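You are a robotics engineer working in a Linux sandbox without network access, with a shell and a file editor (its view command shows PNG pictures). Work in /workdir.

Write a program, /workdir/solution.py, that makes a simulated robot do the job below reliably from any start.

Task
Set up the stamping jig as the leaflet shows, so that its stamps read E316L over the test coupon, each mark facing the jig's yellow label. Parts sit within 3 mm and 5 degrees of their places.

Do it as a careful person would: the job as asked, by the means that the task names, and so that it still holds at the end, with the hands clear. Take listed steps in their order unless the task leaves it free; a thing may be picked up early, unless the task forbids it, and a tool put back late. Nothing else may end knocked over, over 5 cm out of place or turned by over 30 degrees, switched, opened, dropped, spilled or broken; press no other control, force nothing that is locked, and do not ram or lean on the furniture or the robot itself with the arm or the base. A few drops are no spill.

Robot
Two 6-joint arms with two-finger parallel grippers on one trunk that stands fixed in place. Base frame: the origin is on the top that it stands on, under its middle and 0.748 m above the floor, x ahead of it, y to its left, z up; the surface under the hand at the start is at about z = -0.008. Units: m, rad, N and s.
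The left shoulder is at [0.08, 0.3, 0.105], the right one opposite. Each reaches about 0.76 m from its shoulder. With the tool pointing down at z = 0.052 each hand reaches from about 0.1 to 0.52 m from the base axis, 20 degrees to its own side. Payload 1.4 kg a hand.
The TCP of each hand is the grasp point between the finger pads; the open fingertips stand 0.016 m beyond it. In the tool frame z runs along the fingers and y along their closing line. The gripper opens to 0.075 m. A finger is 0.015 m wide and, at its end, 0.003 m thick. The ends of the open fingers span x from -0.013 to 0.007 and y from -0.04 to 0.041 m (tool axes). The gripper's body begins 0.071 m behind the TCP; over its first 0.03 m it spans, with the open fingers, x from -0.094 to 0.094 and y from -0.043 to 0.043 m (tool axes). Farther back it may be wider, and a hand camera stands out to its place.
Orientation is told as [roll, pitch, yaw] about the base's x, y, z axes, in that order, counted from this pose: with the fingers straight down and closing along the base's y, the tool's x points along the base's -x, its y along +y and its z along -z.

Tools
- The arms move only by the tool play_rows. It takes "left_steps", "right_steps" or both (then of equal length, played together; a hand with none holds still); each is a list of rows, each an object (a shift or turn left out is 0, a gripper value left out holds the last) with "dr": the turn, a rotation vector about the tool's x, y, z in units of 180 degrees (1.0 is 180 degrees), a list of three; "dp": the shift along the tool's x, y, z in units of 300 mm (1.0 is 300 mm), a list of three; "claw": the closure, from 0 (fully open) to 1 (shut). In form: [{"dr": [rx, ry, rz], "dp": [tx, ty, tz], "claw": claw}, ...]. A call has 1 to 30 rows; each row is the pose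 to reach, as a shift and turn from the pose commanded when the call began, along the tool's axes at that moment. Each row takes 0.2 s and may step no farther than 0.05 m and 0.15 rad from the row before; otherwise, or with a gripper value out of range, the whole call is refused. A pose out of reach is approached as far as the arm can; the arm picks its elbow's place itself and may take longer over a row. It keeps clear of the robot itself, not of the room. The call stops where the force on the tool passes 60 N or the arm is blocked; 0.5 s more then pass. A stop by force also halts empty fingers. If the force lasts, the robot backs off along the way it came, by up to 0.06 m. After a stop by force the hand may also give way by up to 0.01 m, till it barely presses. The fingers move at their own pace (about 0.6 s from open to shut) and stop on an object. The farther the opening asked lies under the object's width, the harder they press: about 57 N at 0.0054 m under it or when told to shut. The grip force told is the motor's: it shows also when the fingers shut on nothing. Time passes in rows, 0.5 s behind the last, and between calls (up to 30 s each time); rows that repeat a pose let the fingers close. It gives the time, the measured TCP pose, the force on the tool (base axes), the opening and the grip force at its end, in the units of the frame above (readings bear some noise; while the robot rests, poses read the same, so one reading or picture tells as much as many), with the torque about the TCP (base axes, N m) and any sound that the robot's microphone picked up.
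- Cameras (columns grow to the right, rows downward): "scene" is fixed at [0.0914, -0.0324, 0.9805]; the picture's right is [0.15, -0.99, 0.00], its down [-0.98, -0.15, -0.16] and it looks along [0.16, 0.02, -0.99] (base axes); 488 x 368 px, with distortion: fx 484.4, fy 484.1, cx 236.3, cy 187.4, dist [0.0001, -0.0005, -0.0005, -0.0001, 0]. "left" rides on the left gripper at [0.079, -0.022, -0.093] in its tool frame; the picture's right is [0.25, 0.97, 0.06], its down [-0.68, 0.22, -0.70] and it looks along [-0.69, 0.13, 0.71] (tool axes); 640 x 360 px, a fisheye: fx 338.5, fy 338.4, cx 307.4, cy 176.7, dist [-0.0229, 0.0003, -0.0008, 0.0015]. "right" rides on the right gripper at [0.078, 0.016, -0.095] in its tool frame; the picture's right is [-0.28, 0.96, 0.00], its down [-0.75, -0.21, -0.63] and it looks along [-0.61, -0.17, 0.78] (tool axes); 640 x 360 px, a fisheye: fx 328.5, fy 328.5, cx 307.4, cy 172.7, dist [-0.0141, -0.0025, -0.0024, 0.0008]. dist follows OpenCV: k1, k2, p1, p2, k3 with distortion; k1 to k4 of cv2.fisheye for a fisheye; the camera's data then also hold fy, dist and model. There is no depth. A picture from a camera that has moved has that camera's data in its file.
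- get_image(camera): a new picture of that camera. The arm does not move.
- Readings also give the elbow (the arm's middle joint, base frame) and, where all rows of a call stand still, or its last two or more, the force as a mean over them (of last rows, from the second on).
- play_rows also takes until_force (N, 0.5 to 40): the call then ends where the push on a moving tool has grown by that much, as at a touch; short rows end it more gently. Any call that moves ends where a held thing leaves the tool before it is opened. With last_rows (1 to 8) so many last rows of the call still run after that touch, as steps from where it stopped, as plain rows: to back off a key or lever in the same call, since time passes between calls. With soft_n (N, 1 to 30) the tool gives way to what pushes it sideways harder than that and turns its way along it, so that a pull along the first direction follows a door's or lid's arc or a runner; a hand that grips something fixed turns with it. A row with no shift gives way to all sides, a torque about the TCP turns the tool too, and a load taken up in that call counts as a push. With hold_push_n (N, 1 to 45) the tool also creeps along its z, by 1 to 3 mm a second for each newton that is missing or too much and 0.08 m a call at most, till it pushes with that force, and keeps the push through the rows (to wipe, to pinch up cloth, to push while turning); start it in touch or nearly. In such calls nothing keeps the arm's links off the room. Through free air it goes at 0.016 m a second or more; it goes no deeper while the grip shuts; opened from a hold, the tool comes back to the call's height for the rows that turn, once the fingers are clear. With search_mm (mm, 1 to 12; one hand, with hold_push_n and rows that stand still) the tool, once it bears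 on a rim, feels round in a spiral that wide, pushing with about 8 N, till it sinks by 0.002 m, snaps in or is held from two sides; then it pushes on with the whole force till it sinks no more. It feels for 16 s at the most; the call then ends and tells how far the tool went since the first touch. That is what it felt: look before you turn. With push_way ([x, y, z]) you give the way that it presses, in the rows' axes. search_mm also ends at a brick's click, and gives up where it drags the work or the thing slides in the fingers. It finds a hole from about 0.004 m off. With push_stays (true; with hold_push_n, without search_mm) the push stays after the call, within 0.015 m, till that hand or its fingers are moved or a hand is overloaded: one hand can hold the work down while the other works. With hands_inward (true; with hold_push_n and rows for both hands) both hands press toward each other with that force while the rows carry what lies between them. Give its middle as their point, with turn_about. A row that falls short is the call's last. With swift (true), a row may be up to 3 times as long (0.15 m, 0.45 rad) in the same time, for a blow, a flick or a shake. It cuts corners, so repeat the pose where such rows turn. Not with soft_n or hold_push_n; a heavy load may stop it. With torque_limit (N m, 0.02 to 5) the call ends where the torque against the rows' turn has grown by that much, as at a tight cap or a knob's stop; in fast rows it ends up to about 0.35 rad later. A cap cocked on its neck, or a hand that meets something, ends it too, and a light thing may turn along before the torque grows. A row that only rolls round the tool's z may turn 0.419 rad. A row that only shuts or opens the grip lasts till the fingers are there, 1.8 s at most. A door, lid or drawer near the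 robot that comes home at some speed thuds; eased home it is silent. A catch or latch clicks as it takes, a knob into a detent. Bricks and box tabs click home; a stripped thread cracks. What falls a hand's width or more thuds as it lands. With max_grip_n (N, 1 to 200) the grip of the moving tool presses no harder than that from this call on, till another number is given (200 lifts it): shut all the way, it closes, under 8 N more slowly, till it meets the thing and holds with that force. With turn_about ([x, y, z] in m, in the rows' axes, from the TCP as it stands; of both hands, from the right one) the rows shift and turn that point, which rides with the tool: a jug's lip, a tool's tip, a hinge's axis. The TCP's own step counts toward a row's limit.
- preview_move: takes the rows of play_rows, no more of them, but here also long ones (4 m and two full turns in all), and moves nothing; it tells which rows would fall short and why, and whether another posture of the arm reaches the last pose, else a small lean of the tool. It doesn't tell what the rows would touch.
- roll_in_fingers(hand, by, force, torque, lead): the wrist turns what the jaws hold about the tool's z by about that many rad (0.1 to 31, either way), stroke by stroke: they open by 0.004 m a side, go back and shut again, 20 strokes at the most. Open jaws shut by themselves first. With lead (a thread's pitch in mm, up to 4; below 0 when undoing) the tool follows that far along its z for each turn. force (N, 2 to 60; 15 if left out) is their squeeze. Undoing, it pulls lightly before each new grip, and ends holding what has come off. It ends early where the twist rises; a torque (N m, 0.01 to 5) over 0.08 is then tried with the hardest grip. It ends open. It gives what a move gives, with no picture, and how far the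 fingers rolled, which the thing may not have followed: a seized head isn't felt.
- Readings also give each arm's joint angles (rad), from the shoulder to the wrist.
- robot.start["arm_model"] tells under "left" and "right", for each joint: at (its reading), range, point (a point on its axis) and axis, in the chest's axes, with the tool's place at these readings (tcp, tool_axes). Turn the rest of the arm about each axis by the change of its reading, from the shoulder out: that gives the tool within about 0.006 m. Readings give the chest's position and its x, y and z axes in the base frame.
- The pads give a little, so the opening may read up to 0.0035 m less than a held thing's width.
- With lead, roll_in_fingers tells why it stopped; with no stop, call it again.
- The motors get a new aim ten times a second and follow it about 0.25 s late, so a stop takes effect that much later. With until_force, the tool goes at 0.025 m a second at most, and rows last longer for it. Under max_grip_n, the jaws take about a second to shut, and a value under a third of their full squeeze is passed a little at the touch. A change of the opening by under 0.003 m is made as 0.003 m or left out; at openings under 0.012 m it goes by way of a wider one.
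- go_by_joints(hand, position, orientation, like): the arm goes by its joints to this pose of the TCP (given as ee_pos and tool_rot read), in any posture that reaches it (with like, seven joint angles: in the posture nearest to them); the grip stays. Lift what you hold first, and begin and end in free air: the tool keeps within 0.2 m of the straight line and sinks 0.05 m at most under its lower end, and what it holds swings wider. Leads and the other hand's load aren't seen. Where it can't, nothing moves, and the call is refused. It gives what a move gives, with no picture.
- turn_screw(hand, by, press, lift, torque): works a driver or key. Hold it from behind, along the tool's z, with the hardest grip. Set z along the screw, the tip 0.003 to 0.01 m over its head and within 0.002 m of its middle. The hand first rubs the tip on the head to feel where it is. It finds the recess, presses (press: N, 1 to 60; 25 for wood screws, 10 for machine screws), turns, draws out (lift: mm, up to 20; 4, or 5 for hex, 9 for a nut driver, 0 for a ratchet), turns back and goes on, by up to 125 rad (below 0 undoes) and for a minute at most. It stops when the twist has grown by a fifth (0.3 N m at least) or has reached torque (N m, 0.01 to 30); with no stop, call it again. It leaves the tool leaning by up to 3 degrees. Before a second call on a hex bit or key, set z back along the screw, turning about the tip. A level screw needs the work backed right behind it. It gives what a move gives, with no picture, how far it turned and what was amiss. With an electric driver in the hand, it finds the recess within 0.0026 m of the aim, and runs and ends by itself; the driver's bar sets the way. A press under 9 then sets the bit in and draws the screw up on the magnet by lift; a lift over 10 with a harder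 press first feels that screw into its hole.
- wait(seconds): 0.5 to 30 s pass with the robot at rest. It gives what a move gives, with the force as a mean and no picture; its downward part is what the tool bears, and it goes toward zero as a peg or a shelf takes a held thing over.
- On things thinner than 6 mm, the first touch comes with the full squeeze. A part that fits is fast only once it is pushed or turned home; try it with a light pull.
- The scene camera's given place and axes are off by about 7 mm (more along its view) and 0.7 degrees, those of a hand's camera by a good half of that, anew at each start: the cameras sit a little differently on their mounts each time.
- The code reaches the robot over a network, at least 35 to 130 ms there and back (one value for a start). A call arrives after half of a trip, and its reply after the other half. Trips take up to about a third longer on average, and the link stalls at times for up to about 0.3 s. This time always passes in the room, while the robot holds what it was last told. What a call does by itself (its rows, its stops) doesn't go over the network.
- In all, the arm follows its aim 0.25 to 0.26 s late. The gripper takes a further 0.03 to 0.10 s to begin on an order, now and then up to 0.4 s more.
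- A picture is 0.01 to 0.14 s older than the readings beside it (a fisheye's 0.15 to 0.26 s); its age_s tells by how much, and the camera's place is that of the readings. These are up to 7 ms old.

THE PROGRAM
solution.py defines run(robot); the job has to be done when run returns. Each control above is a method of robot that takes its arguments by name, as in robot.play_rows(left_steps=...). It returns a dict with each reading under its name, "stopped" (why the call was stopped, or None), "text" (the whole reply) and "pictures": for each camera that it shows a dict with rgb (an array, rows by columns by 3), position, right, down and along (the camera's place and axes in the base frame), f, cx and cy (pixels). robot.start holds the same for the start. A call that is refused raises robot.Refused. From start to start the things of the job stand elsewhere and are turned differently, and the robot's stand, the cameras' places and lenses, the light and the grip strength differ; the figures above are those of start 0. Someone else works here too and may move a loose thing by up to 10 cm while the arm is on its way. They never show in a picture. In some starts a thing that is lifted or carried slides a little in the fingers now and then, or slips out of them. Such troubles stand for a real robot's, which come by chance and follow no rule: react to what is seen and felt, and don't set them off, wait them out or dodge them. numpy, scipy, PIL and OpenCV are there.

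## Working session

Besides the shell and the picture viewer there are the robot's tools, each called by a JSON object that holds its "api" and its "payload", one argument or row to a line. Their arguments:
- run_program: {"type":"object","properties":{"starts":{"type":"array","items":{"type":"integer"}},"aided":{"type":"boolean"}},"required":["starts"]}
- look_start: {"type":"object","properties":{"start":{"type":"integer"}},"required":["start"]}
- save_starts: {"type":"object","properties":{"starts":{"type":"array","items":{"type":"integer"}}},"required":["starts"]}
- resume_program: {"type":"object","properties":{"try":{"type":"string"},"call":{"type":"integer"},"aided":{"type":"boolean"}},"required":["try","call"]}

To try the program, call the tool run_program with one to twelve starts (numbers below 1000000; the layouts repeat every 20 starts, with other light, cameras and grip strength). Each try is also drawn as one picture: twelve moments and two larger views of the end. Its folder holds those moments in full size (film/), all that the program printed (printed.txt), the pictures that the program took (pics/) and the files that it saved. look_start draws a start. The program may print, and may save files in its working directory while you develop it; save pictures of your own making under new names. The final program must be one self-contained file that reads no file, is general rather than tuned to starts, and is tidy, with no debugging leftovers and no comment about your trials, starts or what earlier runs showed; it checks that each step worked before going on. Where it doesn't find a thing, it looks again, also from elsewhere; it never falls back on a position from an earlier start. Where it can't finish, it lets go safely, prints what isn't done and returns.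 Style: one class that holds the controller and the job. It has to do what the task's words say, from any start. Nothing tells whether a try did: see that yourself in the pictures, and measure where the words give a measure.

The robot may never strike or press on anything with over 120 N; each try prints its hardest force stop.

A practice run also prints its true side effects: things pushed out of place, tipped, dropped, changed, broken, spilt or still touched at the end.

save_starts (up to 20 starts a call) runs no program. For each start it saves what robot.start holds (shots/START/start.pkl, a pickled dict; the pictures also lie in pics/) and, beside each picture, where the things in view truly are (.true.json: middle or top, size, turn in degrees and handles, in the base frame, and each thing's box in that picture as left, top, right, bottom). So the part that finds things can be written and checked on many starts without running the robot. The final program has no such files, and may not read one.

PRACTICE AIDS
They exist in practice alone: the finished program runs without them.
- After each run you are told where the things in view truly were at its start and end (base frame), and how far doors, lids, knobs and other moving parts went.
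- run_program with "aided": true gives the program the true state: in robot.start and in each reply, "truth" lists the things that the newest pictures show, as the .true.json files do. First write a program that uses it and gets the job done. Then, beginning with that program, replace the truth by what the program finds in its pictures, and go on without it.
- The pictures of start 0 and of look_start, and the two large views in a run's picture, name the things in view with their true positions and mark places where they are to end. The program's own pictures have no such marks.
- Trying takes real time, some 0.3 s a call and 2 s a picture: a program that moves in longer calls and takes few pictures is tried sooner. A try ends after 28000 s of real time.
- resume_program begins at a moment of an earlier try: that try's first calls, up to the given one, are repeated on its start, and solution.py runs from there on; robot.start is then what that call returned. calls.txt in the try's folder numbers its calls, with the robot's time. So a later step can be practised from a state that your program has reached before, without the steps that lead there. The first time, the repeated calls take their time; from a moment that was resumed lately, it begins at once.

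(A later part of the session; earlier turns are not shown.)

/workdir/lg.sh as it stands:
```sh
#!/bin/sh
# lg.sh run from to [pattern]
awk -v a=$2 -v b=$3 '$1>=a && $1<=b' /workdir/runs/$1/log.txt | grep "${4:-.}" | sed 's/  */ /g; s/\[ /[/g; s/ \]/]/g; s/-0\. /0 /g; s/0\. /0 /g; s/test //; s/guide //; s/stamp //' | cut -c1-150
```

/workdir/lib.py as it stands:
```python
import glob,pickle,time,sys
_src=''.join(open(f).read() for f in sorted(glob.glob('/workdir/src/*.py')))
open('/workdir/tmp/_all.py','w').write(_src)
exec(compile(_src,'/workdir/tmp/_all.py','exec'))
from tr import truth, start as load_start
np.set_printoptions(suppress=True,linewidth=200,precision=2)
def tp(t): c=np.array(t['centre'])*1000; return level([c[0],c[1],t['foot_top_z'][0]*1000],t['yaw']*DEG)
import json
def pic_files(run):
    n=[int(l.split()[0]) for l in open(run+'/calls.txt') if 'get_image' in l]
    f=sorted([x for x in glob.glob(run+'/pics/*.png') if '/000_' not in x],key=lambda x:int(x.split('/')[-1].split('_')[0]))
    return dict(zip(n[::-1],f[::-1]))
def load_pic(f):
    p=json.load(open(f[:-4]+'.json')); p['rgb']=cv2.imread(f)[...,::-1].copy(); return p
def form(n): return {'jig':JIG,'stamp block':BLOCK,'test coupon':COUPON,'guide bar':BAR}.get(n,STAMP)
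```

```bash
cd /workdir && sed -n 330,640p src/g_job.py; cat ov.py
```

```text
        slides = [untwist(tool @ frame((x, 0, z)) @ about(PAD, (0, swing * DEG, 0)) @ part.held)
                  for x in (-4, 0, 4) for z in (-4, 0, 4, 8) for swing in (-12, -6, 0, 6, 12)]
        firm = self.fit(view, [part], self.pose(part),
                        spread((1.0, 0.4, 1.5), (0.5, 0.7, 0.5), pad, axes), reach=6)
        slid = self.fit(view, [part], self.pose(part), spread((4, 0.5, 5), (0.7, 6, 0.7), pad, axes),
                        reach=6, variants=slides, tries=5)
        fit = slid if slid and (not firm or slid.score > firm.score + 0.04) else firm
        if fit:
            part.held = arm.mount @ fit.seen
        return bool(fit)

    def read_stamp(self, view, stamp):
        """Adds what the stamp's top shows in this view to the evidence of its mark."""
        seen = inv(view.camera) @ self.pose(stamp)
        rim = apply(seen, np.array(square(0, 0, STAMP_SIZE[2], 5))[:, 0] * self.scale)
        pixels = project(view.picture, rim)
        screens = np.concatenate([view.screens, self.shape_of(self.others([stamp]), view.camera).solids])
        if in_picture(view, pixels).all() and not hidden(rim, np.zeros(3), screens).any():
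            area = cv2.contourArea(pixels.astype(np.float32))
            stamp.evidence += area * read_mark(view, seen, self.scale)

    def places_to_look(self, thing):
        if thing.pose is not None:
            yield self.top_of(thing)
        for arm in self.arms:
            self.park(arm)
        picture = self.take_picture("scene")
        for pose in self.guesses(make_view(picture, told_camera(picture)), thing):
            if pose[0, 3] < 480:
                yield apply(pose, UP * thing.size)
        for y, x in itertools.product((0, 150, 300, -150, -300), (200, 310)):
            yield np.array([x, y, self.table])

    def locate(self, thing):
        """Finds a loose thing and confirms it from a second side; gives the arm that saw it."""
        for place in self.places_to_look(thing):
            arm = self.nearest_arm(place)
            view = self.look_at(arm, place, self.bearing(arm, place))
            first = view and self.recognise(view, thing)
            if first:
                thing.pose = first.pose
                view = self.look_at(arm, self.top_of(thing), self.bearing(arm, place) + 0.6)
                second = view and self.recognise(view, thing)
                if second and norm((second.pose - first.pose)[:3, 3]) < 25:
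                    thing.pose = second.pose
                    return arm
        thing.pose = None
        return None

    def survey(self, arm, thing, swings):
        """Looks at the jig or the block from several sides, which calibrates the arm."""
        views = []
        for swing in swings:
            top = self.top_of(thing)
            view = self.look_at(arm, top, self.bearing(arm, top) + swing * DEG)
            fit = view and self.recognise(view, thing)
            if not fit:
                continue
            if abs(untwist(inv(thing.pose) @ fit.pose) / np.repeat([30, 0.25], 3)).max() > 1:
                thing.moves += 1
            self.sightings.append(Record(
                key=(thing.name, thing.moves), arm=arm, angles=arm.angles - arm.slack, pose=fit.pose,
                seen=sized(fit.seen, 1 / self.scale), firmness=fit.firmness))
            self.table, self.scale = calibrate(self.arms, self.sightings, self.table, self.scale)
            view.camera = self.tool(arm) @ arm.mount
            thing.pose = view.camera @ sized(self.sightings[-1].seen, self.scale)
            views.append((view, self.sightings[-1]))
        return views

    def identify_stamps(self, views):
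        for view, sighting in views:
            self.block.pose = view.camera @ sized(sighting.seen, self.scale)
            for stamp in self.stamps:
                if self.see_seated(view, stamp):
                    self.read_stamp(view, stamp)
        scores = np.array([stamp.evidence.max(1) for stamp in self.stamps])
        for stamp, mark in zip(self.stamps, linear_sum_assignment(-scores)[1]):
            sign = list(MARKS)[mark]
            stamp.name, stamp.mark = f"stamp {sign}", mark
            stamp.goal = self.holes[TEXT.index(sign)] if sign in TEXT else None

    # ------------------------------------------------------------ planning

    def grasps(self, part):
        """Poses of the tool in the part's frame."""
        quarters = range(4) if part.form is STAMP else (0, 2)
        for quarter, tilt in itertools.product(quarters, np.arange(-25, 26, 5) * DEG):
            height = max(part.size[2] * self.scale - 9, 9.5 + 6 * abs(math.sin(tilt)))
            yield (level(UP * height, quarter * QUARTER) @ DOWN @ frame(axes=turn([0, tilt, 0]))
                   @ frame(-PAD))

    def goal_quarters(self, part):
        if part.form is STAMP:
            return [-part.evidence[part.mark].argmax() % 4]
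        return [0, 2]

    def touches(self, points, tool, opening, margin):
        points = apply(inv(tool), points)
        solids = np.concatenate([gripper_solids(opening, margin), [WRIST - [0, 0, 0, margin]]])
        return (np.einsum("pk,sfk->psf", points, solids[..., :3]) + solids[..., 3] < 0).all(2).any()

    def free_opening(self, part, tool, points):
        """The widest useful opening at which the fingers are clear of other things."""
        width = part.size[1] * self.scale
        return width + next((extra for extra in (26, 12)
                             if not self.touches(points, tool, width + extra, 2)), 4)

    def obstacles(self, part):
        return self.shape_of(self.others([part]), np.eye(4)).edges[:, 0]

    def strain(self, arm, part, grasp, pose, depth, points):
        """How awkward it is to hold the part at this pose and to lift it out; inf if it can't be."""
        tool = pose @ grasp
        room = min(self.freedom(arm, lifted(tool, height)) for height in (0, depth + 12))
        width = part.size[1] * self.scale
        if room < 0.05 or self.touches(points, tool, width, -2.5):
            return math.inf
        return ((grasp[2, 0] / 0.3) ** 2 + 0.15 / room + self.touches(points, tool, width, 1)
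                + 6 / (self.free_opening(part, tool, points) - width))

    def plan(self, part):
        """The next move of a part: into its goal, or into a socket for a new grip."""
        points = self.obstacles(part)

        def cheapest(holds, stops):
            moves = [Record(cost=hold.cost + stop.cost + self.strain(
                hold.arm, part, hold.grasp, self.seat_pose(stop.socket, stop.quarter),
                stop.socket.depth, points), arm=hold.arm, grasp=hold.grasp, socket=stop.socket,
                quarter=stop.quarter) for hold in holds for stop in stops]
            return sorted((move for move in moves if move.cost < math.inf), key=lambda m: m.cost)[:1]

        any_hold = [Record(cost=0, arm=arm, grasp=grasp)
                    for arm in self.arms for grasp in self.grasps(part)]
        if part.arm:
            holds = [Record(cost=0, arm=part.arm, grasp=inv(part.held))]
        else:
            holds = [Record(cost=self.strain(hold.arm, part, hold.grasp, self.pose(part), 24, points),
                            arm=hold.arm, grasp=hold.grasp) for hold in any_hold]
            holds = [hold for hold in holds if hold.cost < math.inf]
        taken = [thing.socket for thing in self.stamps if thing is not part]
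        rests = [Record(cost=0, socket=socket, quarter=quarter)
                 for socket in self.slots + self.holes for quarter in range(4)
                 if part.form is STAMP and socket not in taken]
        stops = [Record(cost=0, socket=part.goal, quarter=q) for q in self.goal_quarters(part)]
        for _ in range(3):
            for move in cheapest(holds, stops):
                return move
            onward = [move for hold in any_hold for move in cheapest([hold], stops)]
            stops = [move for rest in rests for move in cheapest(onward, [rest])]
        return None

    # ------------------------------------------------------------ handling

    def is_holding(self, arm):
        return abs(arm.opening + 1.5 - arm.load.size[1] * self.scale) < 3.5

    def let_go(self, arm, opening):
        part = arm.load
        part.pose = self.pose(part)
        self.grip(arm, opening)
        arm.load = part.arm = None
        arm.droop = np.zeros(6)

    def pick(self, part, arm, grasp):
        planned = self.pose(part)

        def is_there(view):
            if not self.see(view, part):
                return False
            return abs(untwist(inv(planned) @ self.pose(part)) / np.repeat([15, 0.2], 3)).max() < 1

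        if not is_there(self.look_at(arm, self.top_of(part), yaw_of(planned @ grasp @ DOWN))):
            return False
        self.grip(arm, self.free_opening(part, self.pose(part) @ grasp, self.obstacles(part)))
        if not (self.travel(arm, lifted(self.pose(part) @ grasp, 30))
                and is_there(self.take_view(arm))):
            return False
        self.settle(arm, lifted(self.pose(part) @ grasp, 25), np.eye(4), (2, 1.5, 4, 1.5, 2, 1.5))
        self.glide(arm, lifted(self.pose(part) @ grasp, 1))
        if not is_there(self.take_view(arm)):
            return False
        self.settle(arm, self.pose(part) @ grasp, np.eye(4), (1.5, 0.8, 1.2, 0.8, 1.5, 1.2))
        off = untwist(inv(self.tool(arm)) @ self.pose(part) @ grasp) * [1, 0, 1, 0, 1, 0]
        self.grip(arm, 0)
        arm.load, part.arm, part.held = part, arm, twist(off) @ inv(grasp)
        if not self.is_holding(arm):
            self.let_go(arm, arm.opening + 15)
            return False
        depth, part.socket = part.socket.depth if part.socket else 15, None
        self.glide(arm, lifted(self.tool(arm), depth * self.scale + 10))
        return self.is_holding(arm) and self.see_load(self.take_view(arm), arm)

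    def lower(self, arm, height):
        """Down by this height; at first by the shoulder alone, which keeps the tool over its spot."""
        tool = self.tool(arm)
        reach = norm((tool[:3, 3] - arm.points[0])[:2]) - 20
        dips = [arm.angles + np.eye(6)[1] * dip / reach for dip in (2, 4, 6, 6)]
        arm.lead = np.zeros(6)
        line = self.line(arm, lifted(tool, -6), lifted(tool, -height))
        return self.follow(arm, dips + [angles + arm.slack for angles in line], pace=0.025)

    def put(self, part, socket, quarter):
        arm, rim = part.arm, socket.depth * self.scale
        part.held = part.held @ level((0, 0, 0), -quarter * QUARTER)
        part.evidence = np.roll(part.evidence, quarter, 1)

        def seat(height=0.0):
            return self.seat_pose(socket) @ frame(UP * height)

        def is_ready(view):
            return self.is_holding(arm) and self.see(view, socket.holder) and self.see_load(view, arm)

        if not is_ready(self.look_at(arm, seat(rim)[:3, 3], yaw_of(seat() @ inv(part.held) @ DOWN))):
            return False
        aside = np.zeros(3)
        for stamp in self.others([part]):
            away = (seat() - self.pose(stamp))[:3, 3]
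            if stamp.form is STAMP and norm(away) < 30:
                aside += 0.5 * away
        if not (self.travel(arm, frame(aside) @ seat(rim + 14) @ inv(part.held))
                and is_ready(self.take_view(arm))):
            return False
        tolerance = np.array([0.45, 0.45, 1.2] + ([1.2, 1.2, 1.5] if part.form is STAMP
                                                  else [0.8, 0.6, 0.3]))
        for attempt in range(6):
            self.glide(arm, seat(rim + 4) @ inv(part.held))
            for _ in range(4):
                self.settle(arm, seat(rim + 3), part.held, tolerance)
                if not is_ready(self.take_view(arm)):
                    return False
                miss = untwist(inv(seat(rim + 3)) @ self.pose(part)) / np.repeat([1, DEG], 3)
                if (abs(miss) < 1.4 * tolerance).all():
                    break
            self.lower(arm, rim + 4)
            height = (inv(seat()) @ self.pose(part))[2, 3]
            if height < 0.4 * rim:
                if not is_ready(self.take_view(arm)):
                    return False
                if (inv(seat()) @ self.pose(part))[2, 3] < 0.4 * rim:
                    break
        else:
            return False
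        self.let_go(arm, self.free_opening(part, self.tool(arm), self.obstacles(part)))
        part.socket, part.seat = socket, socket.seat
        self.follow(arm, self.climb(arm, arm.angles, 35), pace=0.04)
        self.grip(arm, WIDE_OPEN)
        return self.see(self.take_view(arm), part)

    # ------------------------------------------------------------ the steps

    def is_in_place(self, part):
        if part.socket is not part.goal:
            return False
        misses = [untwist(inv(self.seat_pose(part.goal, quarter)) @ self.pose(part))
                  for quarter in self.goal_quarters(part)]
        return any(norm(miss[:3]) < 3 and norm(miss[3:]) < 10 * DEG for miss in misses)

    def prepare(self):
        for arm in self.arms:
            measured = self.measure_mount(arm, self.robot.start["pictures"][arm.hand])
            self.park(arm)
            if not measured:
                self.measure_mount(arm, self.take_picture(arm.hand))
        left, right = self.arms
        if not self.locate(self.jig):
            return False
        self.survey(left, self.jig, (-70, -20, 30, 80))
        self.survey(right, self.jig, (-70, 0, 70))
        if not self.locate(self.block):
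            return False
        self.identify_stamps(self.survey(right, self.block, (-70, 0, 70)))
        return True

    def advance(self, part):
        if not self.is_known(part) and not self.locate(self.root(part)):
            return
        move = self.plan(part)
        if move and part.arm:
            self.put(part, move.socket, move.quarter)
        elif move:
            self.pick(part, move.arm, move.grasp)
        if part.arm and not self.is_holding(part.arm):
            self.let_go(part.arm, WIDE_OPEN)
            part.pose = None

    def run(self):
        if self.prepare():
            stamps = sorted((stamp for stamp in self.stamps if stamp.goal), key=lambda s: s.mark)
            for part in [self.coupon, self.bar] + stamps:
                for _ in range(6):
                    if not self.is_in_place(part):
                        self.advance(part)
                if not self.is_in_place(part):
                    print("Not done:", part.name)
                    break
        for arm in self.arms:
            self.park(arm)


def run(robot):
    StampingJigJob(robot).run()
"""ov.py run cols zoom id[:name[:raw]] ... : overlays of logged fits, cropped around the named thing"""
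from lib import *
run,cols,zoom=sys.argv[1],int(sys.argv[2]),float(sys.argv[3])
run=glob.glob(f'runs/{run}')[0]; F=pickle.load(open(run+'/fits.pkl','rb'))
def form(n): return {'jig':JIG,'stamp block':BLOCK,'test coupon':COUPON,'guide bar':BAR}.get(n,STAMP)
ims=[]; W=1560//cols; H=min(int(360*zoom),440)
for a in sys.argv[4:]:
    i,name,raw=(a.split(':')+['',''])[:3]; f=pic_files(run)[int(i)]; im=cv2.imread(f)
    import json; pic=json.load(open(f[:-4]+'.json')); im=cv2.resize(im,None,fx=zoom,fy=zoom,interpolation=cv2.INTER_CUBIC); c=np.array(im.shape[1::-1])/2
    best={}
    for e in F:
        if int(e[0].split('_')[0])==int(i) and (e[1] not in best or e[5]>best[e[1]][5]): best[e[1]]=e
    for n,e in best.items():
        if name and name not in n: continue
        sh=joined([placed(form(m),P,e[3]) for m,P in e[2]]); v=Record(picture=pic,rgb=np.zeros((360,640)))
        m,px,sp=visible_edges(v,sh,e[4],e[7])[:3]
        if name and len(px): c=(px.min(0)+px.max(0))/2*zoom
        for p,s in zip(px,sp):
            if not raw: cv2.line(im,*[tuple(int(x) for x in ((p+k*s+.5)*zoom-.5)*16) for k in(-.2,.2)],(0,255,0) if 'stamp ' not in n or 'block' in n else (255,255,0),1,cv2.LINE_AA,4)
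    im=cv2.getRectSubPix(im,(W,H),tuple(map(float,c.round())))[::-1,::-1].copy(); cv2.putText(im,a,(3,14),0,.5,(0,0,255)); ims.append(im)
while len(ims)%cols: ims.append(ims[0]*0)
cv2.imwrite('tmp/a.png',np.vstack([np.hstack(ims[i:i+cols]) for i in range(0,len(ims),cols)]))
```

View /workdir/start0/pics/000_scene.png

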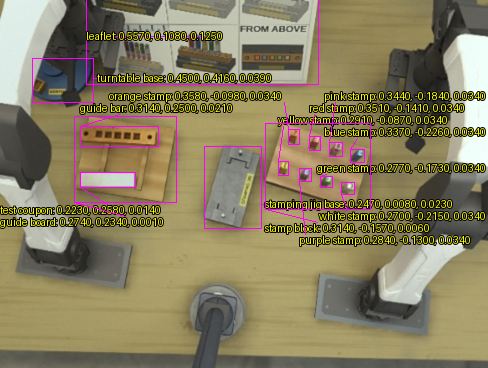

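```bash
cd /workdir && ls runs; ./lg.sh 010_start1 0 400 | head -120
```

```text
002_start0
003_start0
005_start0
005_start2
005_start5
005_start9
006_start9
007_start9
008_start0
009_start0
010_start0
010_start1
010_start2
010_start5
 6 LOCATE jig
 10 recognise jig [0.34, 0.22, 0.17, 0.24, 0.22] [210.8 25.2 6.7 2. 0.1 -19.5]
 12 recognise jig [0.36, 0.36, 0.21, 0.22, 0.24, 0.27] [208.7 22.7 6. 1.8 0.2 -19.7]
 14 recognise jig [0.42, 0.42, 0.02, 0.17, 0.2, 0.33] [216.3 27.1 5.2 2.1 -0.1 -19.3]
 16 recognise jig [0.38, 0.38, 0.24, 0.13, 0.09, 0.28] [213. 12.2 2.4 -0.2 0 -19.3]
 18 recognise jig [0.35, 0.35, 0.19, 0.17, 0.12, 0.26] [209.7 10.7 2.7 -0.1 0.4 -20.1]
 20 recognise jig [0.4, 0.4, 0.19, 0.18, 0.29, 0.32] [211.4 9.4 0.8 -0.7 0.1 -22.9]
 20 calib 0.6 1.038 [0 -0.4 -0.5 -0.5 -1.1 -3.5]
 25 recognise jig [0.42, 0.18, 0.42, 0.24, 0.16, 0.34] [206.5 15.5 -4.5 0.2 0 -20.8]
 27 recognise jig [0.53, 0.53, 0.18, 0.18, 0.26, 0.41] [210 10 -0.5 -0.1 -0.1 -23.2]
 29 recognise jig [0.46, 0.21, 0.46, 0.16, 0.15, 0.38] [209.7 11.5 -1. -0.4 0.4 -22.8]
 29 calib -0.7 1.037 [-1. -0.3 -0.4 0.6 0.3 1.2]
 29 LOCATE block
 34 recognise block [0.5, 0.23, 0.19, 0.38, 0.34, 0.38, 0.28, 0.27] [252.9 -223.1 -1.2 -0.5 -0.2 78.6]
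 36 recognise block [0.5, 0.5, 0.49, 0.13, 0.14, 0.37, 0.38, 0.26, 0.28] [253.9 -223. -0.5 -0.3 -0.4 78.5]
 38 recognise block [0.47, 0.47, 0.17, 0.17, 0.33, 0.33, 0.37, 0.22, 0.22] [252.6 -222.5 -1.5 -0.6 0 78.6]
 40 recognise block [0.49, 0.49, 0.37, 0.22, 0.37, 0.33, 0.37, 0.28, 0.26] [253.6 -222.7 -0.4 -0.3 -0.2 78.5]
 42 recognise block [0.48, 0.17, 0.48, 0.12, 0.17, 0.36, 0.35, 0.22, 0.29] [254.1 -223.2 -0.5 -0.2 -0.1 78.8]
 42 calib 0.0 1.037 [-1.4 -0.2 -0.7 1. -0.1 0.]
 42 LOCATE coupon
 48 recognise coupon [0.51, 0.19, None, 0.08] [230.6 181.5 17.6 -1.2 -2.6 84.8]
 50 recognise coupon [0.54, 0.53, 0.16, 0.22, 0.22] [214.2 180.5 -9.2 -1.6 -3.1 84.7]
 53 recognise coupon [None, 0.09, 0.08, 0.1, 0.1] None
 55 recognise coupon [None, 0.1, 0.09, 0.09, 0.09] None
 57 recognise coupon [None, 0.09, 0.09, 0.09, 0.08] None
 61 recognise coupon [0.54, 0.54, 0.36, 0.14, 0.22] [237.2 180.2 21.8 -0.9 -2. 84.5]
 63 recognise coupon [0.52, 0.36, 0.52, 0.33, 0.2] [233.1 181.4 17.3 1.1 -0.5 84.4]
 63 plan coupon ('left', 1.2, 'pocket', 2, 'tilt', 0, 'k', 2) 0.1
 63 PICK coupon
 68 see coupon 0.38 0.39 [1.3 5. -1.3 -0.6 0.6 0.3]
 71 see coupon 0.39 0.39 [-2.8 -2.8 2.5 0.1 0.3 -0.3]
 72 settle True 1 [2.1 -1.8 -3.3 -0.4 0.4 -0.5] -> [0.6 -0.6 0 0.1 0.5 0.1] droop [-2. -1. 2. -2. 2. -2.]
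 74 see coupon 0.36 0.38 [-2. 1.1 -0.1 0.1 0.1 -0.1]
 76 settle True 2 [1.8 1.1 -1.6 -0.1 0.1 0.2] -> [-0.3 0.3 0 0.1 -0.1 -0.] droop [0 -1. 2. -2. 2. 1.]
 79 load [0.35, 0.38] [0.9 0.2 -0.3 -0.1 -0.1 0.3] foot [0.9 0.3 -0.3] open 30.4
 79 plan coupon ('left', 0.6, 'pocket', 2, 'tilt', 0, 'k', -2) 0.0
 79 PUT coupon pocket
 82 see jig 0.32 0.36 [0.5 -2.2 2.2 0.3 0 -0.2]
 82 load [0.38, 0.4] [0.1 -0.1 -0.1 0 0.6 -0.2] foot [0.2 -0.1 -0.1] open 30.4
 84 see jig 0.43 [-1.2 0.1 -0.9 -0.1 0 0.5]
 84 load [0.32, 0.37] [5.9 -0.2 -1.6 -0.2 -3. 0.5] foot [5.1 -0.1 -1.6] open 30.4
 86 settle True 1 [0.1 -0.2 1.5 0.2 -0.4 -0.2] -> [0.3 -0.3 0.8 0.3 -0.3 -0.2] droop [-1. -5. -8. 8. -5. -1.]
 87 see jig 0.41 [-1. 0.6 -1. 0.1 -0.3 0.]
 87 load [0.37, 0.42] [-5.6 0.1 0.1 -0.2 0 -0.1] foot [-5.6 0.1 0.1] open 30.4
 107 settle False 20 [7.1 -0.7 1.5 0.3 -0.1 -0.2] -> [2.2 -0.2 1.9 -0.4 0.3 -0.1] droop [0 0 2. 14. -17. -0.]
 108 see jig 0.42 [-0.9 -0.2 0.3 -0.2 0.4 -0.1]
 108 load [0.38, 0.43] [4.5 0.1 0.3 -0.1 0 -0.] foot [4.5 0.1 0.3] open 30.4
 128 settle False 20 [-1.6 -0.1 1.5 -0.1 -0.1 -0.] -> [0.4 0.5 1.2 0.7 0.1 -0.] droop [-1. 9. 4. 7. -13. -0.]
 129 see jig 0.43 [0.1 -0.4 -0.1 -0.1 0 0.]
 129 load [0.37, 0.38] [-0.2 0 0.1 0 0 0.] foot [-0.2 0 0.1] open 30.4
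 149 settle False 20 [0.5 0.8 1.2 0.8 0.1 -0.1] -> [0.5 0.2 1.5 0.3 0 0.1] droop [-1. 14. 7. 3. -23. -1.]
 150 see jig 0.41 [0 -0.2 0.2 0 0 -0.1]
 150 load [0.41, 0.44] [-0.5 0.1 0.2 0 0.1 -0.1] foot [-0.5 0.1 0.2] open 30.4
 151 LOWER coupon 14.4 [1. 0.3 1.3 0.3 0.1 0.1] -> [1.4 -0.1 -2.3 0 -0.3 0.1] F [-0.2, 0.1, 6.7]
 172 settle False 20 [-1.9 0.4 -1.1 -0.1 0.5 0.2] -> [0 0.2 -1.3 -0.2 0 0.] droop [0 2. 3. 5. -16. -1.]
 173 see jig 0.43 [0.5 0.5 0.5 0 0 -0.]
 173 load [0.31, 0.46] [1.8 -0.1 -0.1 -0.1 -4.1 0.2] foot [0.6 -0.1 0.2] open 30.4
 193 settle False 20 [-1.1 -0.4 -2. -0.1 -4.1 -0.1] -> [-0.4 -0.1 1.8 0.3 0.7 -0.1] droop [0 12. 6. -5. -7. -1.]
 194 see jig 0.4 [-0.2 -0.3 -0.9 -0.1 -0.1 0.]
 194 load [0.41, 0.43] [1.3 -0.1 -0.3 -0.1 -0.7 0.2] foot [1.2 -0.1 -0.2] open 30.4
 214 settle False 20 [-1.2 0 3.2 0.4 0.1 -0.3] -> [0.2 -0.5 2.7 0.8 0.1 0.2] droop [-1. 21. 14. -14. -1. -2.]
 215 see jig 0.41 [0.8 0 -0.3 0 -0.2 -0.1]
 215 load [0.38, 0.44] [-6.4 0.5 1.8 0 2.8 -0.8] foot [-5.6 0.4 1.5] open 30.4
 235 settle False 20 [4.9 0.1 0.8 0.8 3.1 1.] -> [3.6 1.3 -1.6 0.3 -0.4 -0.1] droop [0 18. 14. -2. -13. -1.]
 236 see jig 0.4 [-0.5 0.1 1.1 0 0.2 0.2]
 236 load [0.5, 0.51] [0 0 -0.1 0 0.1 -0.2] foot [0 0 -0.1] open 30.4
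 237 LOWER coupon 14.4 [3.5 1.3 -1.5 0.3 -0.3 0.1] -> [4.2 0.7 -7.4 -0.1 -1. 0.3] F [0.1, -0.4, 8.8]
 258 settle False 20 [-0.7 1.4 -9. 0.2 0.5 0.2] -> [-0.4 0.5 -2. -0.1 0.4 0.2] droop [0 1. 0 13. -13. -2.]
 259 see jig 0.4 [-0.3 0.2 0 0.1 0.1 0.1]
 259 load [0.28, 0.54] [2.4 -0.1 0 0 -5.7 0.1] foot [0.7 -0.2 -0.] open 30.4
 272 settle True 13 [-0.9 0.1 -1.9 -0.2 -5.5 0.] -> [-0.2 0 0.6 -0.3 -0.4 -0.1] droop [-1. -6. -1. 14. -13. -2.]
 273 see jig 0.42 [-0.2 -0.1 0.1 0 -0.2 -0.2]
 273 load [0.49, 0.52] [-1.6 0.2 0.6 0 0.4 -0.1] foot [-1.4 0.2 0.6] open 30.4
 274 settle True 1 [1.4 0.4 -0.3 -0.3 0.2 0.2] -> [0.1 0 0.1 -0.6 0.6 -0.1] droop [-1. -7. -1. 14. -13. -2.]
 275 see jig 0.4 [0 -0.4 -0.5 0 -0.3 0.3]
 275 load [0.51, 0.54] [0.1 0 0 0 0 -0.] foot [0.1 0 -0.] open 30.4
 276 settle True 1 [0.3 0.5 0.7 -0.6 0.9 -0.4] -> [-0.1 0 -0.1 0.5 0.3 -0.] droop [-1. -7. -1. 14. -13. -2.]
 277 see jig 0.43 [0.5 0.8 0 0.1 0 -0.]
 277 load [0.51, 0.5] [-0.3 0 0.1 0 0.1 0.] foot [-0.3 0 0.1] open 30.4
 278 LOWER coupon 14.4 [0.1 0 -0.3 0.4 0.4 -0.] -> [-5.7 -0.5 -5.3 0 1.7 0.2] F [3.5, -2.3, 4.8]
 285 settle True 6 [-2.5 -0.1 -2.7 0.3 0.9 -0.1] -> [0.4 -0.2 1.1 0.1 -0.4 0.1] droop [-1. -14. -2. 15. -12. -2.]
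 286 see jig 0.37 [-0.5 -0.4 0.3 -0.2 0.4 -0.2]
 286 load [0.5, 0.56] [1.9 -0.2 -0.5 -0.1 -0.2 0.3] foot [1.8 -0.1 -0.5] open 30.4
 290 settle True 4 [-1.2 -0.1 1.6 0.3 -1.1 -0.1] -> [-0.1 -0.2 -0.2 -0.5 -0.4 -0.] droop [-2. -12. -2. 16. -12. -2.]
 291 see jig 0.39 [-0.2 -0.1 -0.2 0 -0.1 -0.1]
 291 load [0.47, 0.5] [-1.8 0.1 0.5 0 0.7 -0.2] foot [-1.6 0.1 0.4] open 30.4
 311 settle False 20 [1.7 0 -0.7 -0.4 0.4 0.2] -> [1.2 -0.4 -0.5 -0.7 0.5 -0.] droop [-2. -12. -2. 15. -12. -1.]
 312 see jig 0.4 [0 0 -0.1 0 0 -0.1]
 312 load [0.5, 0.51] [0 0 -0.1 0 0.2 -0.1] foot [0 0 -0.1] open 30.4
 317 settle True 5 [1.2 -0.4 -0.3 -0.6 0.8 0.1] -> [0 -0.1 -0.8 0.4 0.4 -0.] droop [-2. -13. -2. 16. -12. -1.]
 318 see jig 0.4 [0.6 0.4 -0.5 0.2 -0.3 0.4]
 318 load [0.49, 0.51] [0 0 0.1 0 0 0.] foot [-0.1 0 0.1] open 30.4
 319 LOWER coupon 14.4 [0.1 -0.1 -0.8 0.4 0.3 -0.1] -> [-3.1 -0.3 -4.9 0.1 1. 0.] F [1.5, -2.0, 2.9]
 322 settle True 2 [-1.6 -0.9 -2.2 0.1 0.9 -0.1] -> [-0.1 0.4 0 0.4 0.1 0.1] droop [-1. -19. -1. 15. -10 -2.]
 323 see jig 0.39 [-0.3 -0.1 0.7 -0.1 0.4 -0.1]
 323 load [0.47, 0.53] [1.4 -0.1 -0.3 0 -0.4 0.2] foot [1.3 -0.1 -0.3] open 30.4
 343 settle False 20 [-1.3 0.3 -0.2 0.5 -0.8 0.] -> [-0.2 -0.1 0.2 0.1 -0.8 -0.] droop [-2. -19. -1. 14. -12. -2.]
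 344 see jig 0.39 [0 -0.2 -0.2 -0.2 -0.1 -0.3]
 344 load [0.51, 0.54] [1.2 -0.1 -0.3 0 -0.5 0.2] foot [1. -0.1 -0.2] open 30.4
 364 settle False 20 [-1.1 -0.2 0.8 0.3 -1.2 0.1] -> [0.3 -0.1 -0.1 0.8 -0.8 -0.] droop [-2. -16. -2. 17. -13. -3.]
 365 see jig 0.39 [-0.1 0.3 0 0.1 -0.1 -0.1]
 365 load [0.4, 0.48] [-2.7 0.2 0.6 0 1.2 -0.3] foot [-2.3 0.2 0.5] open 30.4
 372 settle True 7 [2.6 -0.1 -1.1 0.7 0.6 0.3] -> [0 0.3 -0.3 -0.1 0.1 0.1] droop [-2. -16. -2. 16. -13. -3.]
 373 see jig 0.4 [0 -0.2 0.3 0.1 0.2 0.2]
 373 load [0.48, 0.53] [1.5 -0.1 -0.3 0 -0.7 0.1] foot [1.2 -0.1 -0.3] open 30.4
 374 LOWER coupon 14.4 [-1.2 0.2 0.2 -0.1 -0.6 -0.] -> [-4.8 0 -4.5 -0.4 0.1 0.] F [1.1, -0.8, 2.8]
 377 settle True 2 [-0.3 -0.4 2.8 -0.2 -0.2 -0.2] -> [-0.2 0 1.1 0.2 -0.1 0.2] droop [-2. -14. -1. 16. -13. -2.]
 378 see jig 0.39 [0 0.1 -0.4 -0.1 -0.1 0.1]
 378 load [0.53, 0.54] [1.1 -0.1 -0.2 0 -0.3 0.2] foot [1.1 -0.1 -0.2] open 30.4
 381 settle True 3 [-1.1 -0.3 1.9 0.3 -0.3 -0.1] -> [-0.1 -0.3 0.3 0.5 -0.4 -0.1] droop [-2. -13. -1. 16. -13. -2.]
 382 see jig 0.41 [0.1 0.2 -0.4 0.2 -0.4 0.3]
 382 load [0.46, 0.48] [1.1 -0.1 -0.3 0 -0.5 0.1] foot [0.9 -0.1 -0.2] open 30.4
```

```bash
cd /workdir && python3 ov.py '010_start1' 2 1.2 "79:coupon:r" "79:coupon" "87:coupon:r" "87" "150:coupon:r" "277"
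```

```text
(no output)
```

View /workdir/tmp/a.png

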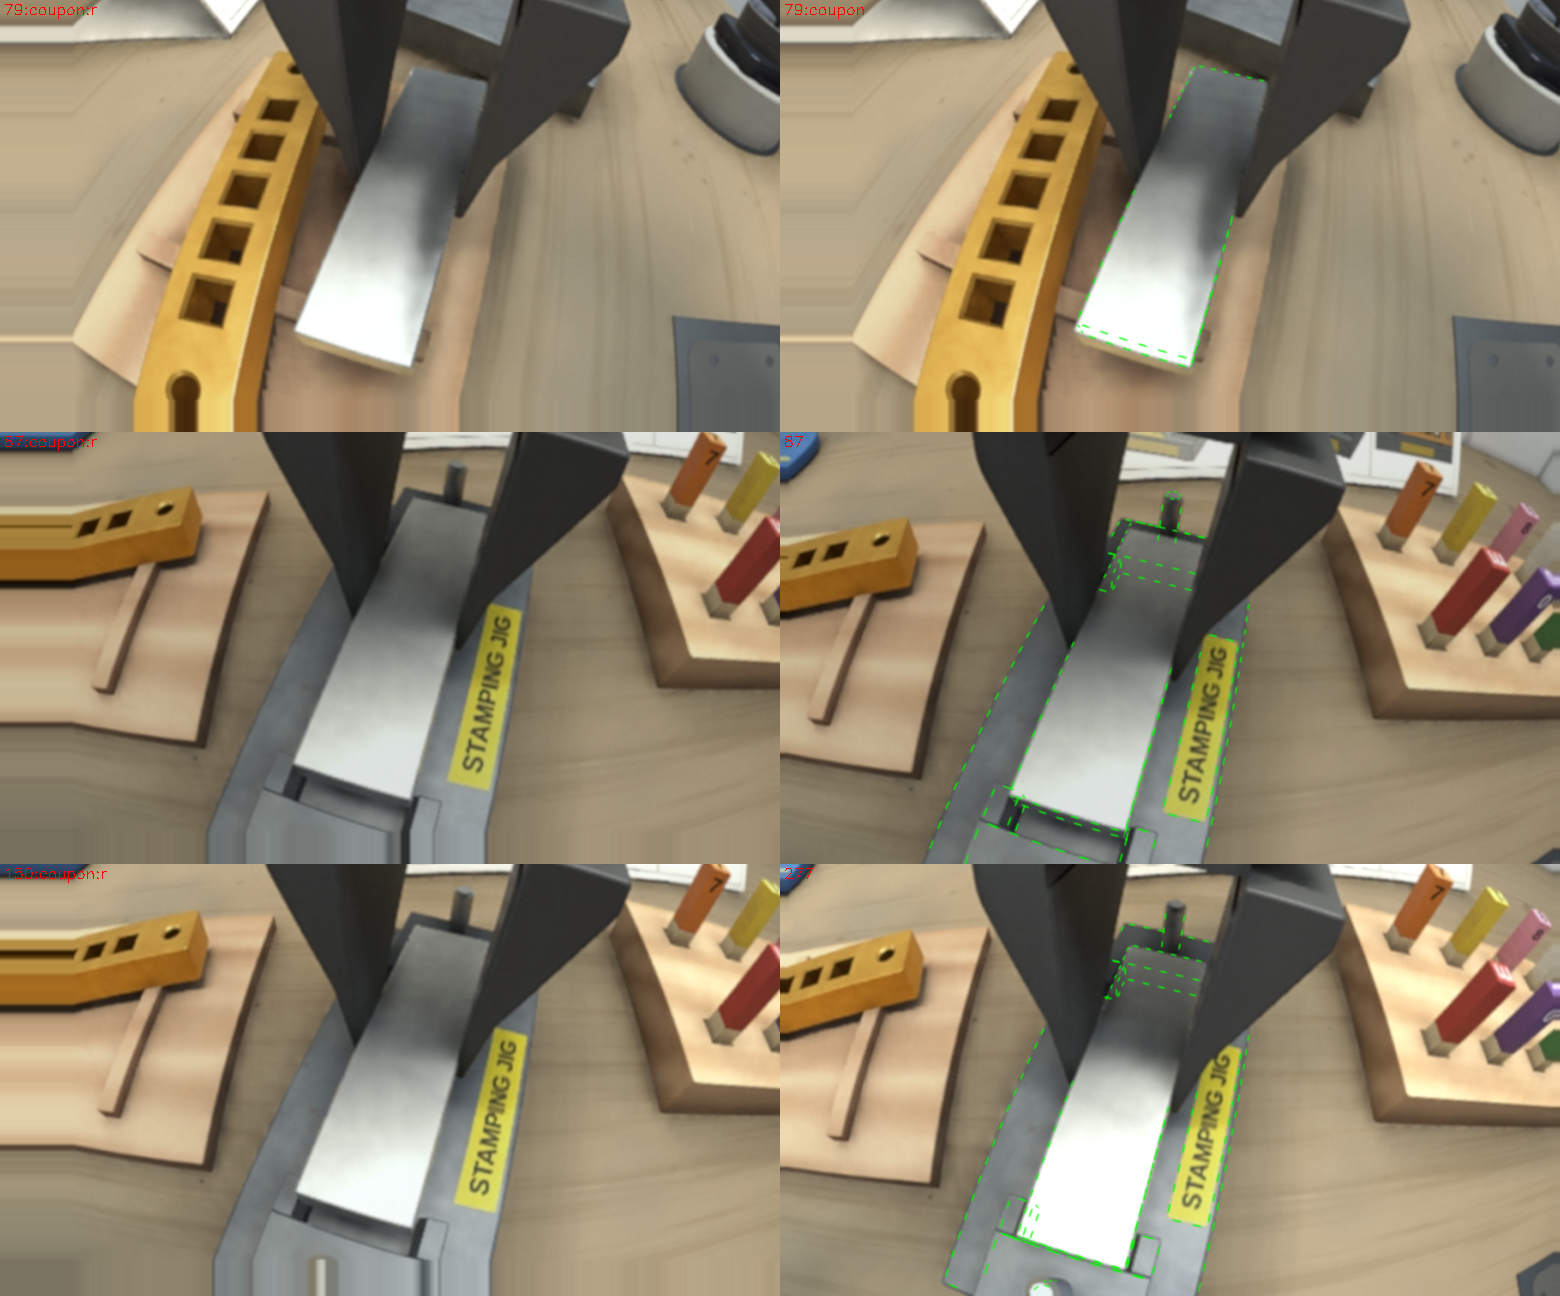

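```bash
cd /workdir && ls runs/006_start9 runs/007_start9 runs/008_start0 runs/010_start1 | head -60; sed -n 88,100p runs/010_start1/calls.txt | cut -c1-250; ls tmp | head -80; nproc; free -g
```

```text
runs/006_start9:
calls.txt
film
film.png
log.pkl
pics
printed.txt
rec.pkl
solution.py

runs/007_start9:
calls.txt
film
film.png
pics
printed.txt
rec.pkl
solution.py

runs/008_start0:
calls.txt
film
film.png
out.txt
pics
printed.txt
solution.py

runs/010_start1:
calls.txt
film
film.png
fits.pkl
log.txt
pics
printed.txt
solution.py
88 263.5 s play_rows
89 264.5 s play_rows
90 265.5 s play_rows
91 266.4 s play_rows
92 267.4 s play_rows
93 268.3 s play_rows
94 269.3 s play_rows
95 270.2 s play_rows
96 271.2 s play_rows
97 272.2 s play_rows
98 273.1 s play_rows
99 274.1 s play_rows
100 275.1 s play_rows
_all.py
a.png
b.png
blocks.pkl
c.png
fits.pkl
m0.png
m1.png
meantops.npy
mounts.pkl
s0.png
tops.pkl
2
               total        used        free      shared  buff/cache   available
Mem:               3           0           3           0           0           3
Swap:              0           0           0
```

```bash
cd /workdir && tail -45 runs/007_start9/solution.py; echo ------; tail -50 runs/008_start0/solution.py; head -30 runs/008_start0/out.txt | cut -c1-200
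```

```text
        for p,a,d in zip(s.pt,s.ax,q-s.at):
            P.append(M[:3,:3]@p+M[:3,3]); X.append(M[:3,:3]@a)
            E=np.eye(4); E[:3,:3]=rv(a*d); E[:3,3]=p-E[:3,:3]@p; M=M@E
        return (M@s.T,np.array(P),np.array(X)) if full else M@s.T
    def ik(s,p,R):
        T,P,X=s.home
        W0=np.array([P[5,0],P[5,1],P[4,2]])
        D=R@T[:3,:3].T
        W=p+D@(W0-T[:3,3])
        az=np.arctan2(W[1]-P[0,1],W[0]-P[0,0])
        a,b,c=Rot.from_matrix(rv([0,0,-az])@D).as_euler('YXZ')
        w=rv([0,0,-az])@(W-P[0])+P[0]+rv([0,a,0])@(P[3]-W0)-P[1]
        u=P[2]-P[1]; v=P[3]-P[2]; l1=np.hypot(u[0],u[2]); l2=np.hypot(v[0],v[2]); r=np.hypot(w[0],w[2])
        ce=(r*r-l1*l1-l2*l2)/(2*l1*l2)
        if abs(ce)>1: return None
        e=np.arccos(ce); q2=np.arctan2(w[0],w[2])-np.arctan2(l2*np.sin(e),l1+l2*np.cos(e))
        q4=e-np.arctan2(v[0],v[2])
        return s.q0+np.array([az*X[0,2],q2,q4,a-q2-q4,b*X[4,0],c*X[5,2]])
    def margin(s,p,R):
        q=s.ik(p,R)
        if q is None: return -1
        lo=s.rng[:,0].copy(); lo[2]=0.6
        return np.minimum(q-lo,s.rng[:,1]-q).min()
def run(robot):
    X.report=lambda s,h:None
    x=X(robot); A={h:Arm(robot.start,h) for h in('left','right')}
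    h='right'; a=A[h]
    x.move(h,[0.3,-0.25,0.15],rpy(0,-0.2,0.3),hold=0)
    x.move(h,[0.24,-0.02,0.14],rpy(0,-0.2,0.3),hold=2)
    q0=a.ik(*x.cmd[h]); T0=a.fk(q0); p0,R0_=x.cmd[h]
    rec=[]
    def seq(tag,dqs):
        pa,Ra=x.cmd[h]; rows=[]
        for dq in dqs:
            T=a.fk(q0+np.ones(6)*dq*1e-3); p,R=p0+T[:3,3]-T0[:3,3],T[:3,:3]@T0[:3,:3].T@R0_
            rows.append(dict(dp=(Ra.T@(p-pa)/0.3).tolist(),dr=(Rot.from_matrix(Ra.T@R).as_rotvec()/np.pi).tolist()))
        x.last=robot.play_rows(right_steps=rows); x.cmd[h]=(p,R)
        rec.append((tag,np.ones(6)*dqs[-1],(a.ik(*x.pose(h))-q0)*1e3,(np.array(x.last[h+'_joint angles'])[[0,1,3,4,5,6]]-q0)*1e3))
    for k in range(4): seq('stroke',[-20,-40,-40,-25,-12,-4,0,0])
    for k in range(1,7): seq('stroke+',[-20,-40,-40,-25+k,-12+k,-4+k,k,k])
    for k in range(7,21): seq('ramp',[k,k])
    for k in (0,0,1,2,3,4,5): seq('dither',[k+(-1)**i*a_ for i,a_ in enumerate(np.linspace(24,0,17))])
    for k in (0,0,1,2,3,4,5): seq('dither2',[k+(-1)**(i//2)*a_ for i,a_ in enumerate(np.repeat(np.linspace(18,0,12),2))])
    for k in (8,10,12,14,16,18,20,22,24): seq('pulse%d'%k,[5+k,5,5])
    pickle.dump(rec,open('rec.pkl','wb'))
------
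    for number, arm in enumerate(arms):
        rows = [(s.angles + sag(arm, s.angles), keys.index(s.key), s.seen,
                 np.linalg.cholesky(inv(inv(s.firmness) + arm_noise)))
                for s in sightings if s.arm is arm]
        if rows:
            groups.append((number, arm, *map(np.array, zip(*rows))))

    def misfits(values):
        offsets, (height, size), places = values[:12].reshape(2, 6), values[12:14], values[14:]
        poses = np.array([level((x, y, height), yaw) for x, y, yaw in places.reshape(-1, 3)])
        parts = [offsets / (np.array([1.5, 1.5, 2, 2, 2, 4.5]) * DEG), height / 8, (size - 1) / 0.05]
        for number, arm, angles, which, seen, weights in groups:
            cameras = read_tool(arm, angles + offsets[number]) @ arm.mount
            errors = untwist(inv(cameras @ sized(seen, size)) @ poses[which])
            errors = np.einsum("na,nab->nb", errors, weights)
            parts.append(errors / (1 + norm(errors)[:, None] ** 2 / 16) ** 0.25)
        return np.concatenate([np.ravel(part) for part in parts])

    start = np.concatenate([arm.offsets for arm in arms] + [[table, scale]] + list(latest.values()))
    values = least_squares(misfits, start, x_scale="jac", ftol=1e-4, max_nfev=25).x
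    for arm, offsets in zip(arms, values[:12].reshape(2, 6)):
        arm.offsets = offsets
    return values[12], values[13]


def run(robot):
    out=open('out.txt','w')
    arm=make_arm(robot.start,'right')
    DOWN=frame(axes=np.diag([-1.,1,-1]))
    def gj(T):
        r=robot.go_by_joints(hand='right',position=list(T[:3,3]/1000),orientation=list(Rotation.from_matrix((T@DOWN)[:3,:3]).as_euler('xyz')))
        return r
    T0=level((220,-400,150),-0.4)@DOWN
    r=gj(T0); print(r['text'],file=out)
    r=gj(T0); print(r['clock'],r['right_ee_pos'],r['right_joint angles'],file=out)
    def row(T):
        s=untwist(inv(T0)@T); return dict(dp=list(s[:3]/300),dr=list(s[3:]/math.pi))
    seen=set()
    def pv(T):
        r=robot.preview_move(right_steps=[row(T)])
        return r
    for z in (30,75,140):
      for yaw in (0,60):
        for rad in (190,160,140,120,100,80):
            T=level((60+rad*math.cos(-.4),-300+rad*math.sin(-.4),z),-.4+yaw*DEG)@DOWN
            r=pv(T); print(z,yaw,rad,round(leeway(arm,angles_for(arm,T)),2),{k:v for k,v in r.items() if k!='pictures'},file=out)
    for x in (200,160,130,100):
        T=level((x,-10,100),0)@DOWN; r=pv(T); print('mast',x,r['text'],file=out)
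    r=robot.play_rows(right_steps=[row(lifted(T0,20*i)) for i in range(1,5)]); print(r['text'],r['stopped'],file=out)
    out.close()
clock: 1.1
left_ee_pos: [0.3961, 0.2952, 0.1271]
left_tool_rot: [-0.009, 0.009, 0.002]
left_contact_force: [-0.3, 0.6, 0.0]
left_wrist_torque: [0.03, 0.05, 0.02]
left_opening: 0.075
left_grasp_force: 0.1
left_joint angles: [0.009, 0.435, 0.0, 1.288, 1.429, 1.562, 0.01]
left_elbow: [0.191, 0.2989, 0.345]
right_ee_pos: [0.2227, -0.4013, 0.1502]
right_tool_rot: [-0.005, 0.0, -0.401]
right_contact_force: [1.5, 0.1, 1.1]
right_wrist_torque: [-0.04, 0.0, -0.03]
right_opening: 0.075
right_grasp_force: 0.1
right_joint angles: [-0.525, -0.136, 0.0, 1.852, 1.424, 1.576, -0.124]
right_elbow: [0.046, -0.2921, 0.3672]
chest position: [-0.0001, 0.0002, 0.1051]
chest axes: [[1.0, -0.0001, 0.0], [0.0001, 1.0, 0.0], [0.0, 0.0, 1.0]]
1.9 [0.2212, -0.4011, 0.1494] [-0.525, -0.138, 0.0, 1.857, 1.426, 1.576, -0.124]
30 0 190 0.61 {'stopped': None, 'text': 'every row is in reach', 'every row is in reach': '', 'truth': [{'name': 'stamping jig base', 'centre': [0.247, 0.008, 0.023], 'size': [0.154, 0.077, 0.062], 'y
30 0 160 0.59 {'stopped': None, 'text': "right hand would fall short: row 1 (row 1: the arm would meet the robot's body; short by 0.004 m and 0.0 rad; no clear posture reaches the last pose from here;
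30 0 140 0.57 {'stopped': None, 'text': "right hand would fall short: row 1 (row 1: the arm would meet the robot's body; short by 0.033 m and 0.0 rad; no clear posture reaches the last pose from here;
30 0 120 0.53 {'stopped': None, 'text': "right hand would fall short: row 1 (row 1: the arm would meet the robot's body; short by 0.047 m and 0.0 rad; no clear posture reaches the last pose from here;
30 0 100 0.49 {'stopped': None, 'text': "right hand would fall short: row 1 (row 1: the arm would meet the robot's body; short by 0.06 m and 0.0 rad; no clear posture reaches the last pose from here; 
30 0 80 0.44 {'stopped': None, 'text': "right hand would fall short: row 1 (row 1: the arm would meet the robot's body; short by 0.074 m and 0.0 rad; no clear posture reaches the last pose from here; 
30 60 190 0.6 {'stopped': None, 'text': 'every row is in reach', 'every row is in reach': '', 'truth': [{'name': 'stamping jig base', 'centre': [0.247, 0.008, 0.023], 'size': [0.154, 0.077, 0.062], 'y
30 60 160 0.57 {'stopped': None, 'text': 'every row is in reach', 'every row is in reach': '', 'truth': [{'name': 'stamping jig base', 'centre': [0.247, 0.008, 0.023], 'size': [0.154, 0.077, 0.062], '
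30 60 140 0.54 {'stopped': None, 'text': 'every row is in reach', 'every row is in reach': '', 'truth': [{'name': 'stamping jig base', 'centre': [0.247, 0.008, 0.023], 'size': [0.154, 0.077, 0.062], '
30 60 120 0.5 {'stopped': None, 'text': 'every row is in reach', 'every row is in reach': '', 'truth': [{'name': 'stamping jig base', 'centre': [0.247, 0.008, 0.023], 'size': [0.154, 0.077, 0.062], 'y
```

```bash
cd /workdir && python3 -c "
import pickle,numpy as np
np.set_printoptions(precision=1,suppress=True)
for t,a,b,c in pickle.load(open('runs/007_start9/rec.pkl','rb')): print(t,a[0],(c-a).round(0).astype(int))
"
```

```text
stroke 0.0 [-4 -8 -5 -7 -8 -7]
stroke 0.0 [ -4 -12 -10  -5 -12  -3]
stroke 0.0 [ -4  -6 -11  -2 -10  -3]
stroke 0.0 [ -4 -10  -5  -5 -10  -9]
stroke+ 1.0 [ -5  -4 -12  -1  -9  -6]
stroke+ 2.0 [ -3  -8 -10  -4  -5  -5]
stroke+ 3.0 [ -6  -4 -13  -1  -6  -6]
stroke+ 4.0 [ -8  -7  -7  -4 -11  -9]
stroke+ 5.0 [ -6 -10 -10  -7  -8  -8]
stroke+ 6.0 [ -5  -5 -12  -3  -6  -8]
ramp 7.0 [ -4  -6 -10  -4  -7  -9]
ramp 8.0 [-5 -7 -4 -5 -8 -8]
ramp 9.0 [ -5  -8  -1  -4  -9 -11]
ramp 10.0 [-4 -9 -2 -5 -8 -5]
ramp 11.0 [ -5 -10  -3  -6  -9  -6]
ramp 12.0 [ -6 -11  -3  -7 -10  -7]
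ramp 13.0 [-2 -4 -4 -4 -6 -8]
ramp 14.0 [-3 -5 -5 -5 -7 -9]
ramp 15.0 [-4 -6 -6 -5 -8 -4]
ramp 16.0 [-5 -7 -5 -6 -9 -5]
ramp 17.0 [ -4  -8  -1  -7 -10  -6]
ramp 18.0 [ -5  -9  -2  -6 -11  -7]
ramp 19.0 [ -6  -8  -3  -7 -12  -7]
ramp 20.0 [ -7  -9  -4  -8 -13  -6]
dither 0.0 [-3  4 -5  2 -1 -3]
dither 0.0 [ -3   9 -10   3  -3  -3]
dither 1.0 [-4  5 -2 -1 -1 -4]
dither 2.0 [-3  4 -1  1 -2 -4]
dither 3.0 [-2  3 -4  0 -1 -3]
dither 4.0 [-1  5 -3  1 -2 -2]
dither 5.0 [-2  6 -4 -2 -3 -5]
dither2 0.0 [-3  4 -5  2 -1 -5]
dither2 0.0 [-1 11 -5 -4  0  2]
dither2 1.0 [-4  3 -4 -1 -1 -1]
dither2 2.0 [-5  7 -1  0 -3 -4]
dither2 3.0 [-4  5  5 -1 -3 -3]
dither2 4.0 [-1  9  0 -1 -2 -4]
dither2 5.0 [-4 10 -3  2 -5 -5]
pulse8 5.0 [-6 10 -3  0 -5 -5]
pulse10 5.0 [-6 10 -3  0 -3 -5]
pulse12 5.0 [-2 10 -3  5  2 -1]
pulse14 5.0 [-1 10 -1  5  1  2]
pulse16 5.0 [-1 10 -1  4  1  6]
pulse18 5.0 [ 3 10 -1  7  4  6]
pulse20 5.0 [-1 10 -1  7  2  4]
pulse22 5.0 [ 1 11 -1  9  4 -1]
pulse24 5.0 [ 1 13 -1  7  6  0]
```

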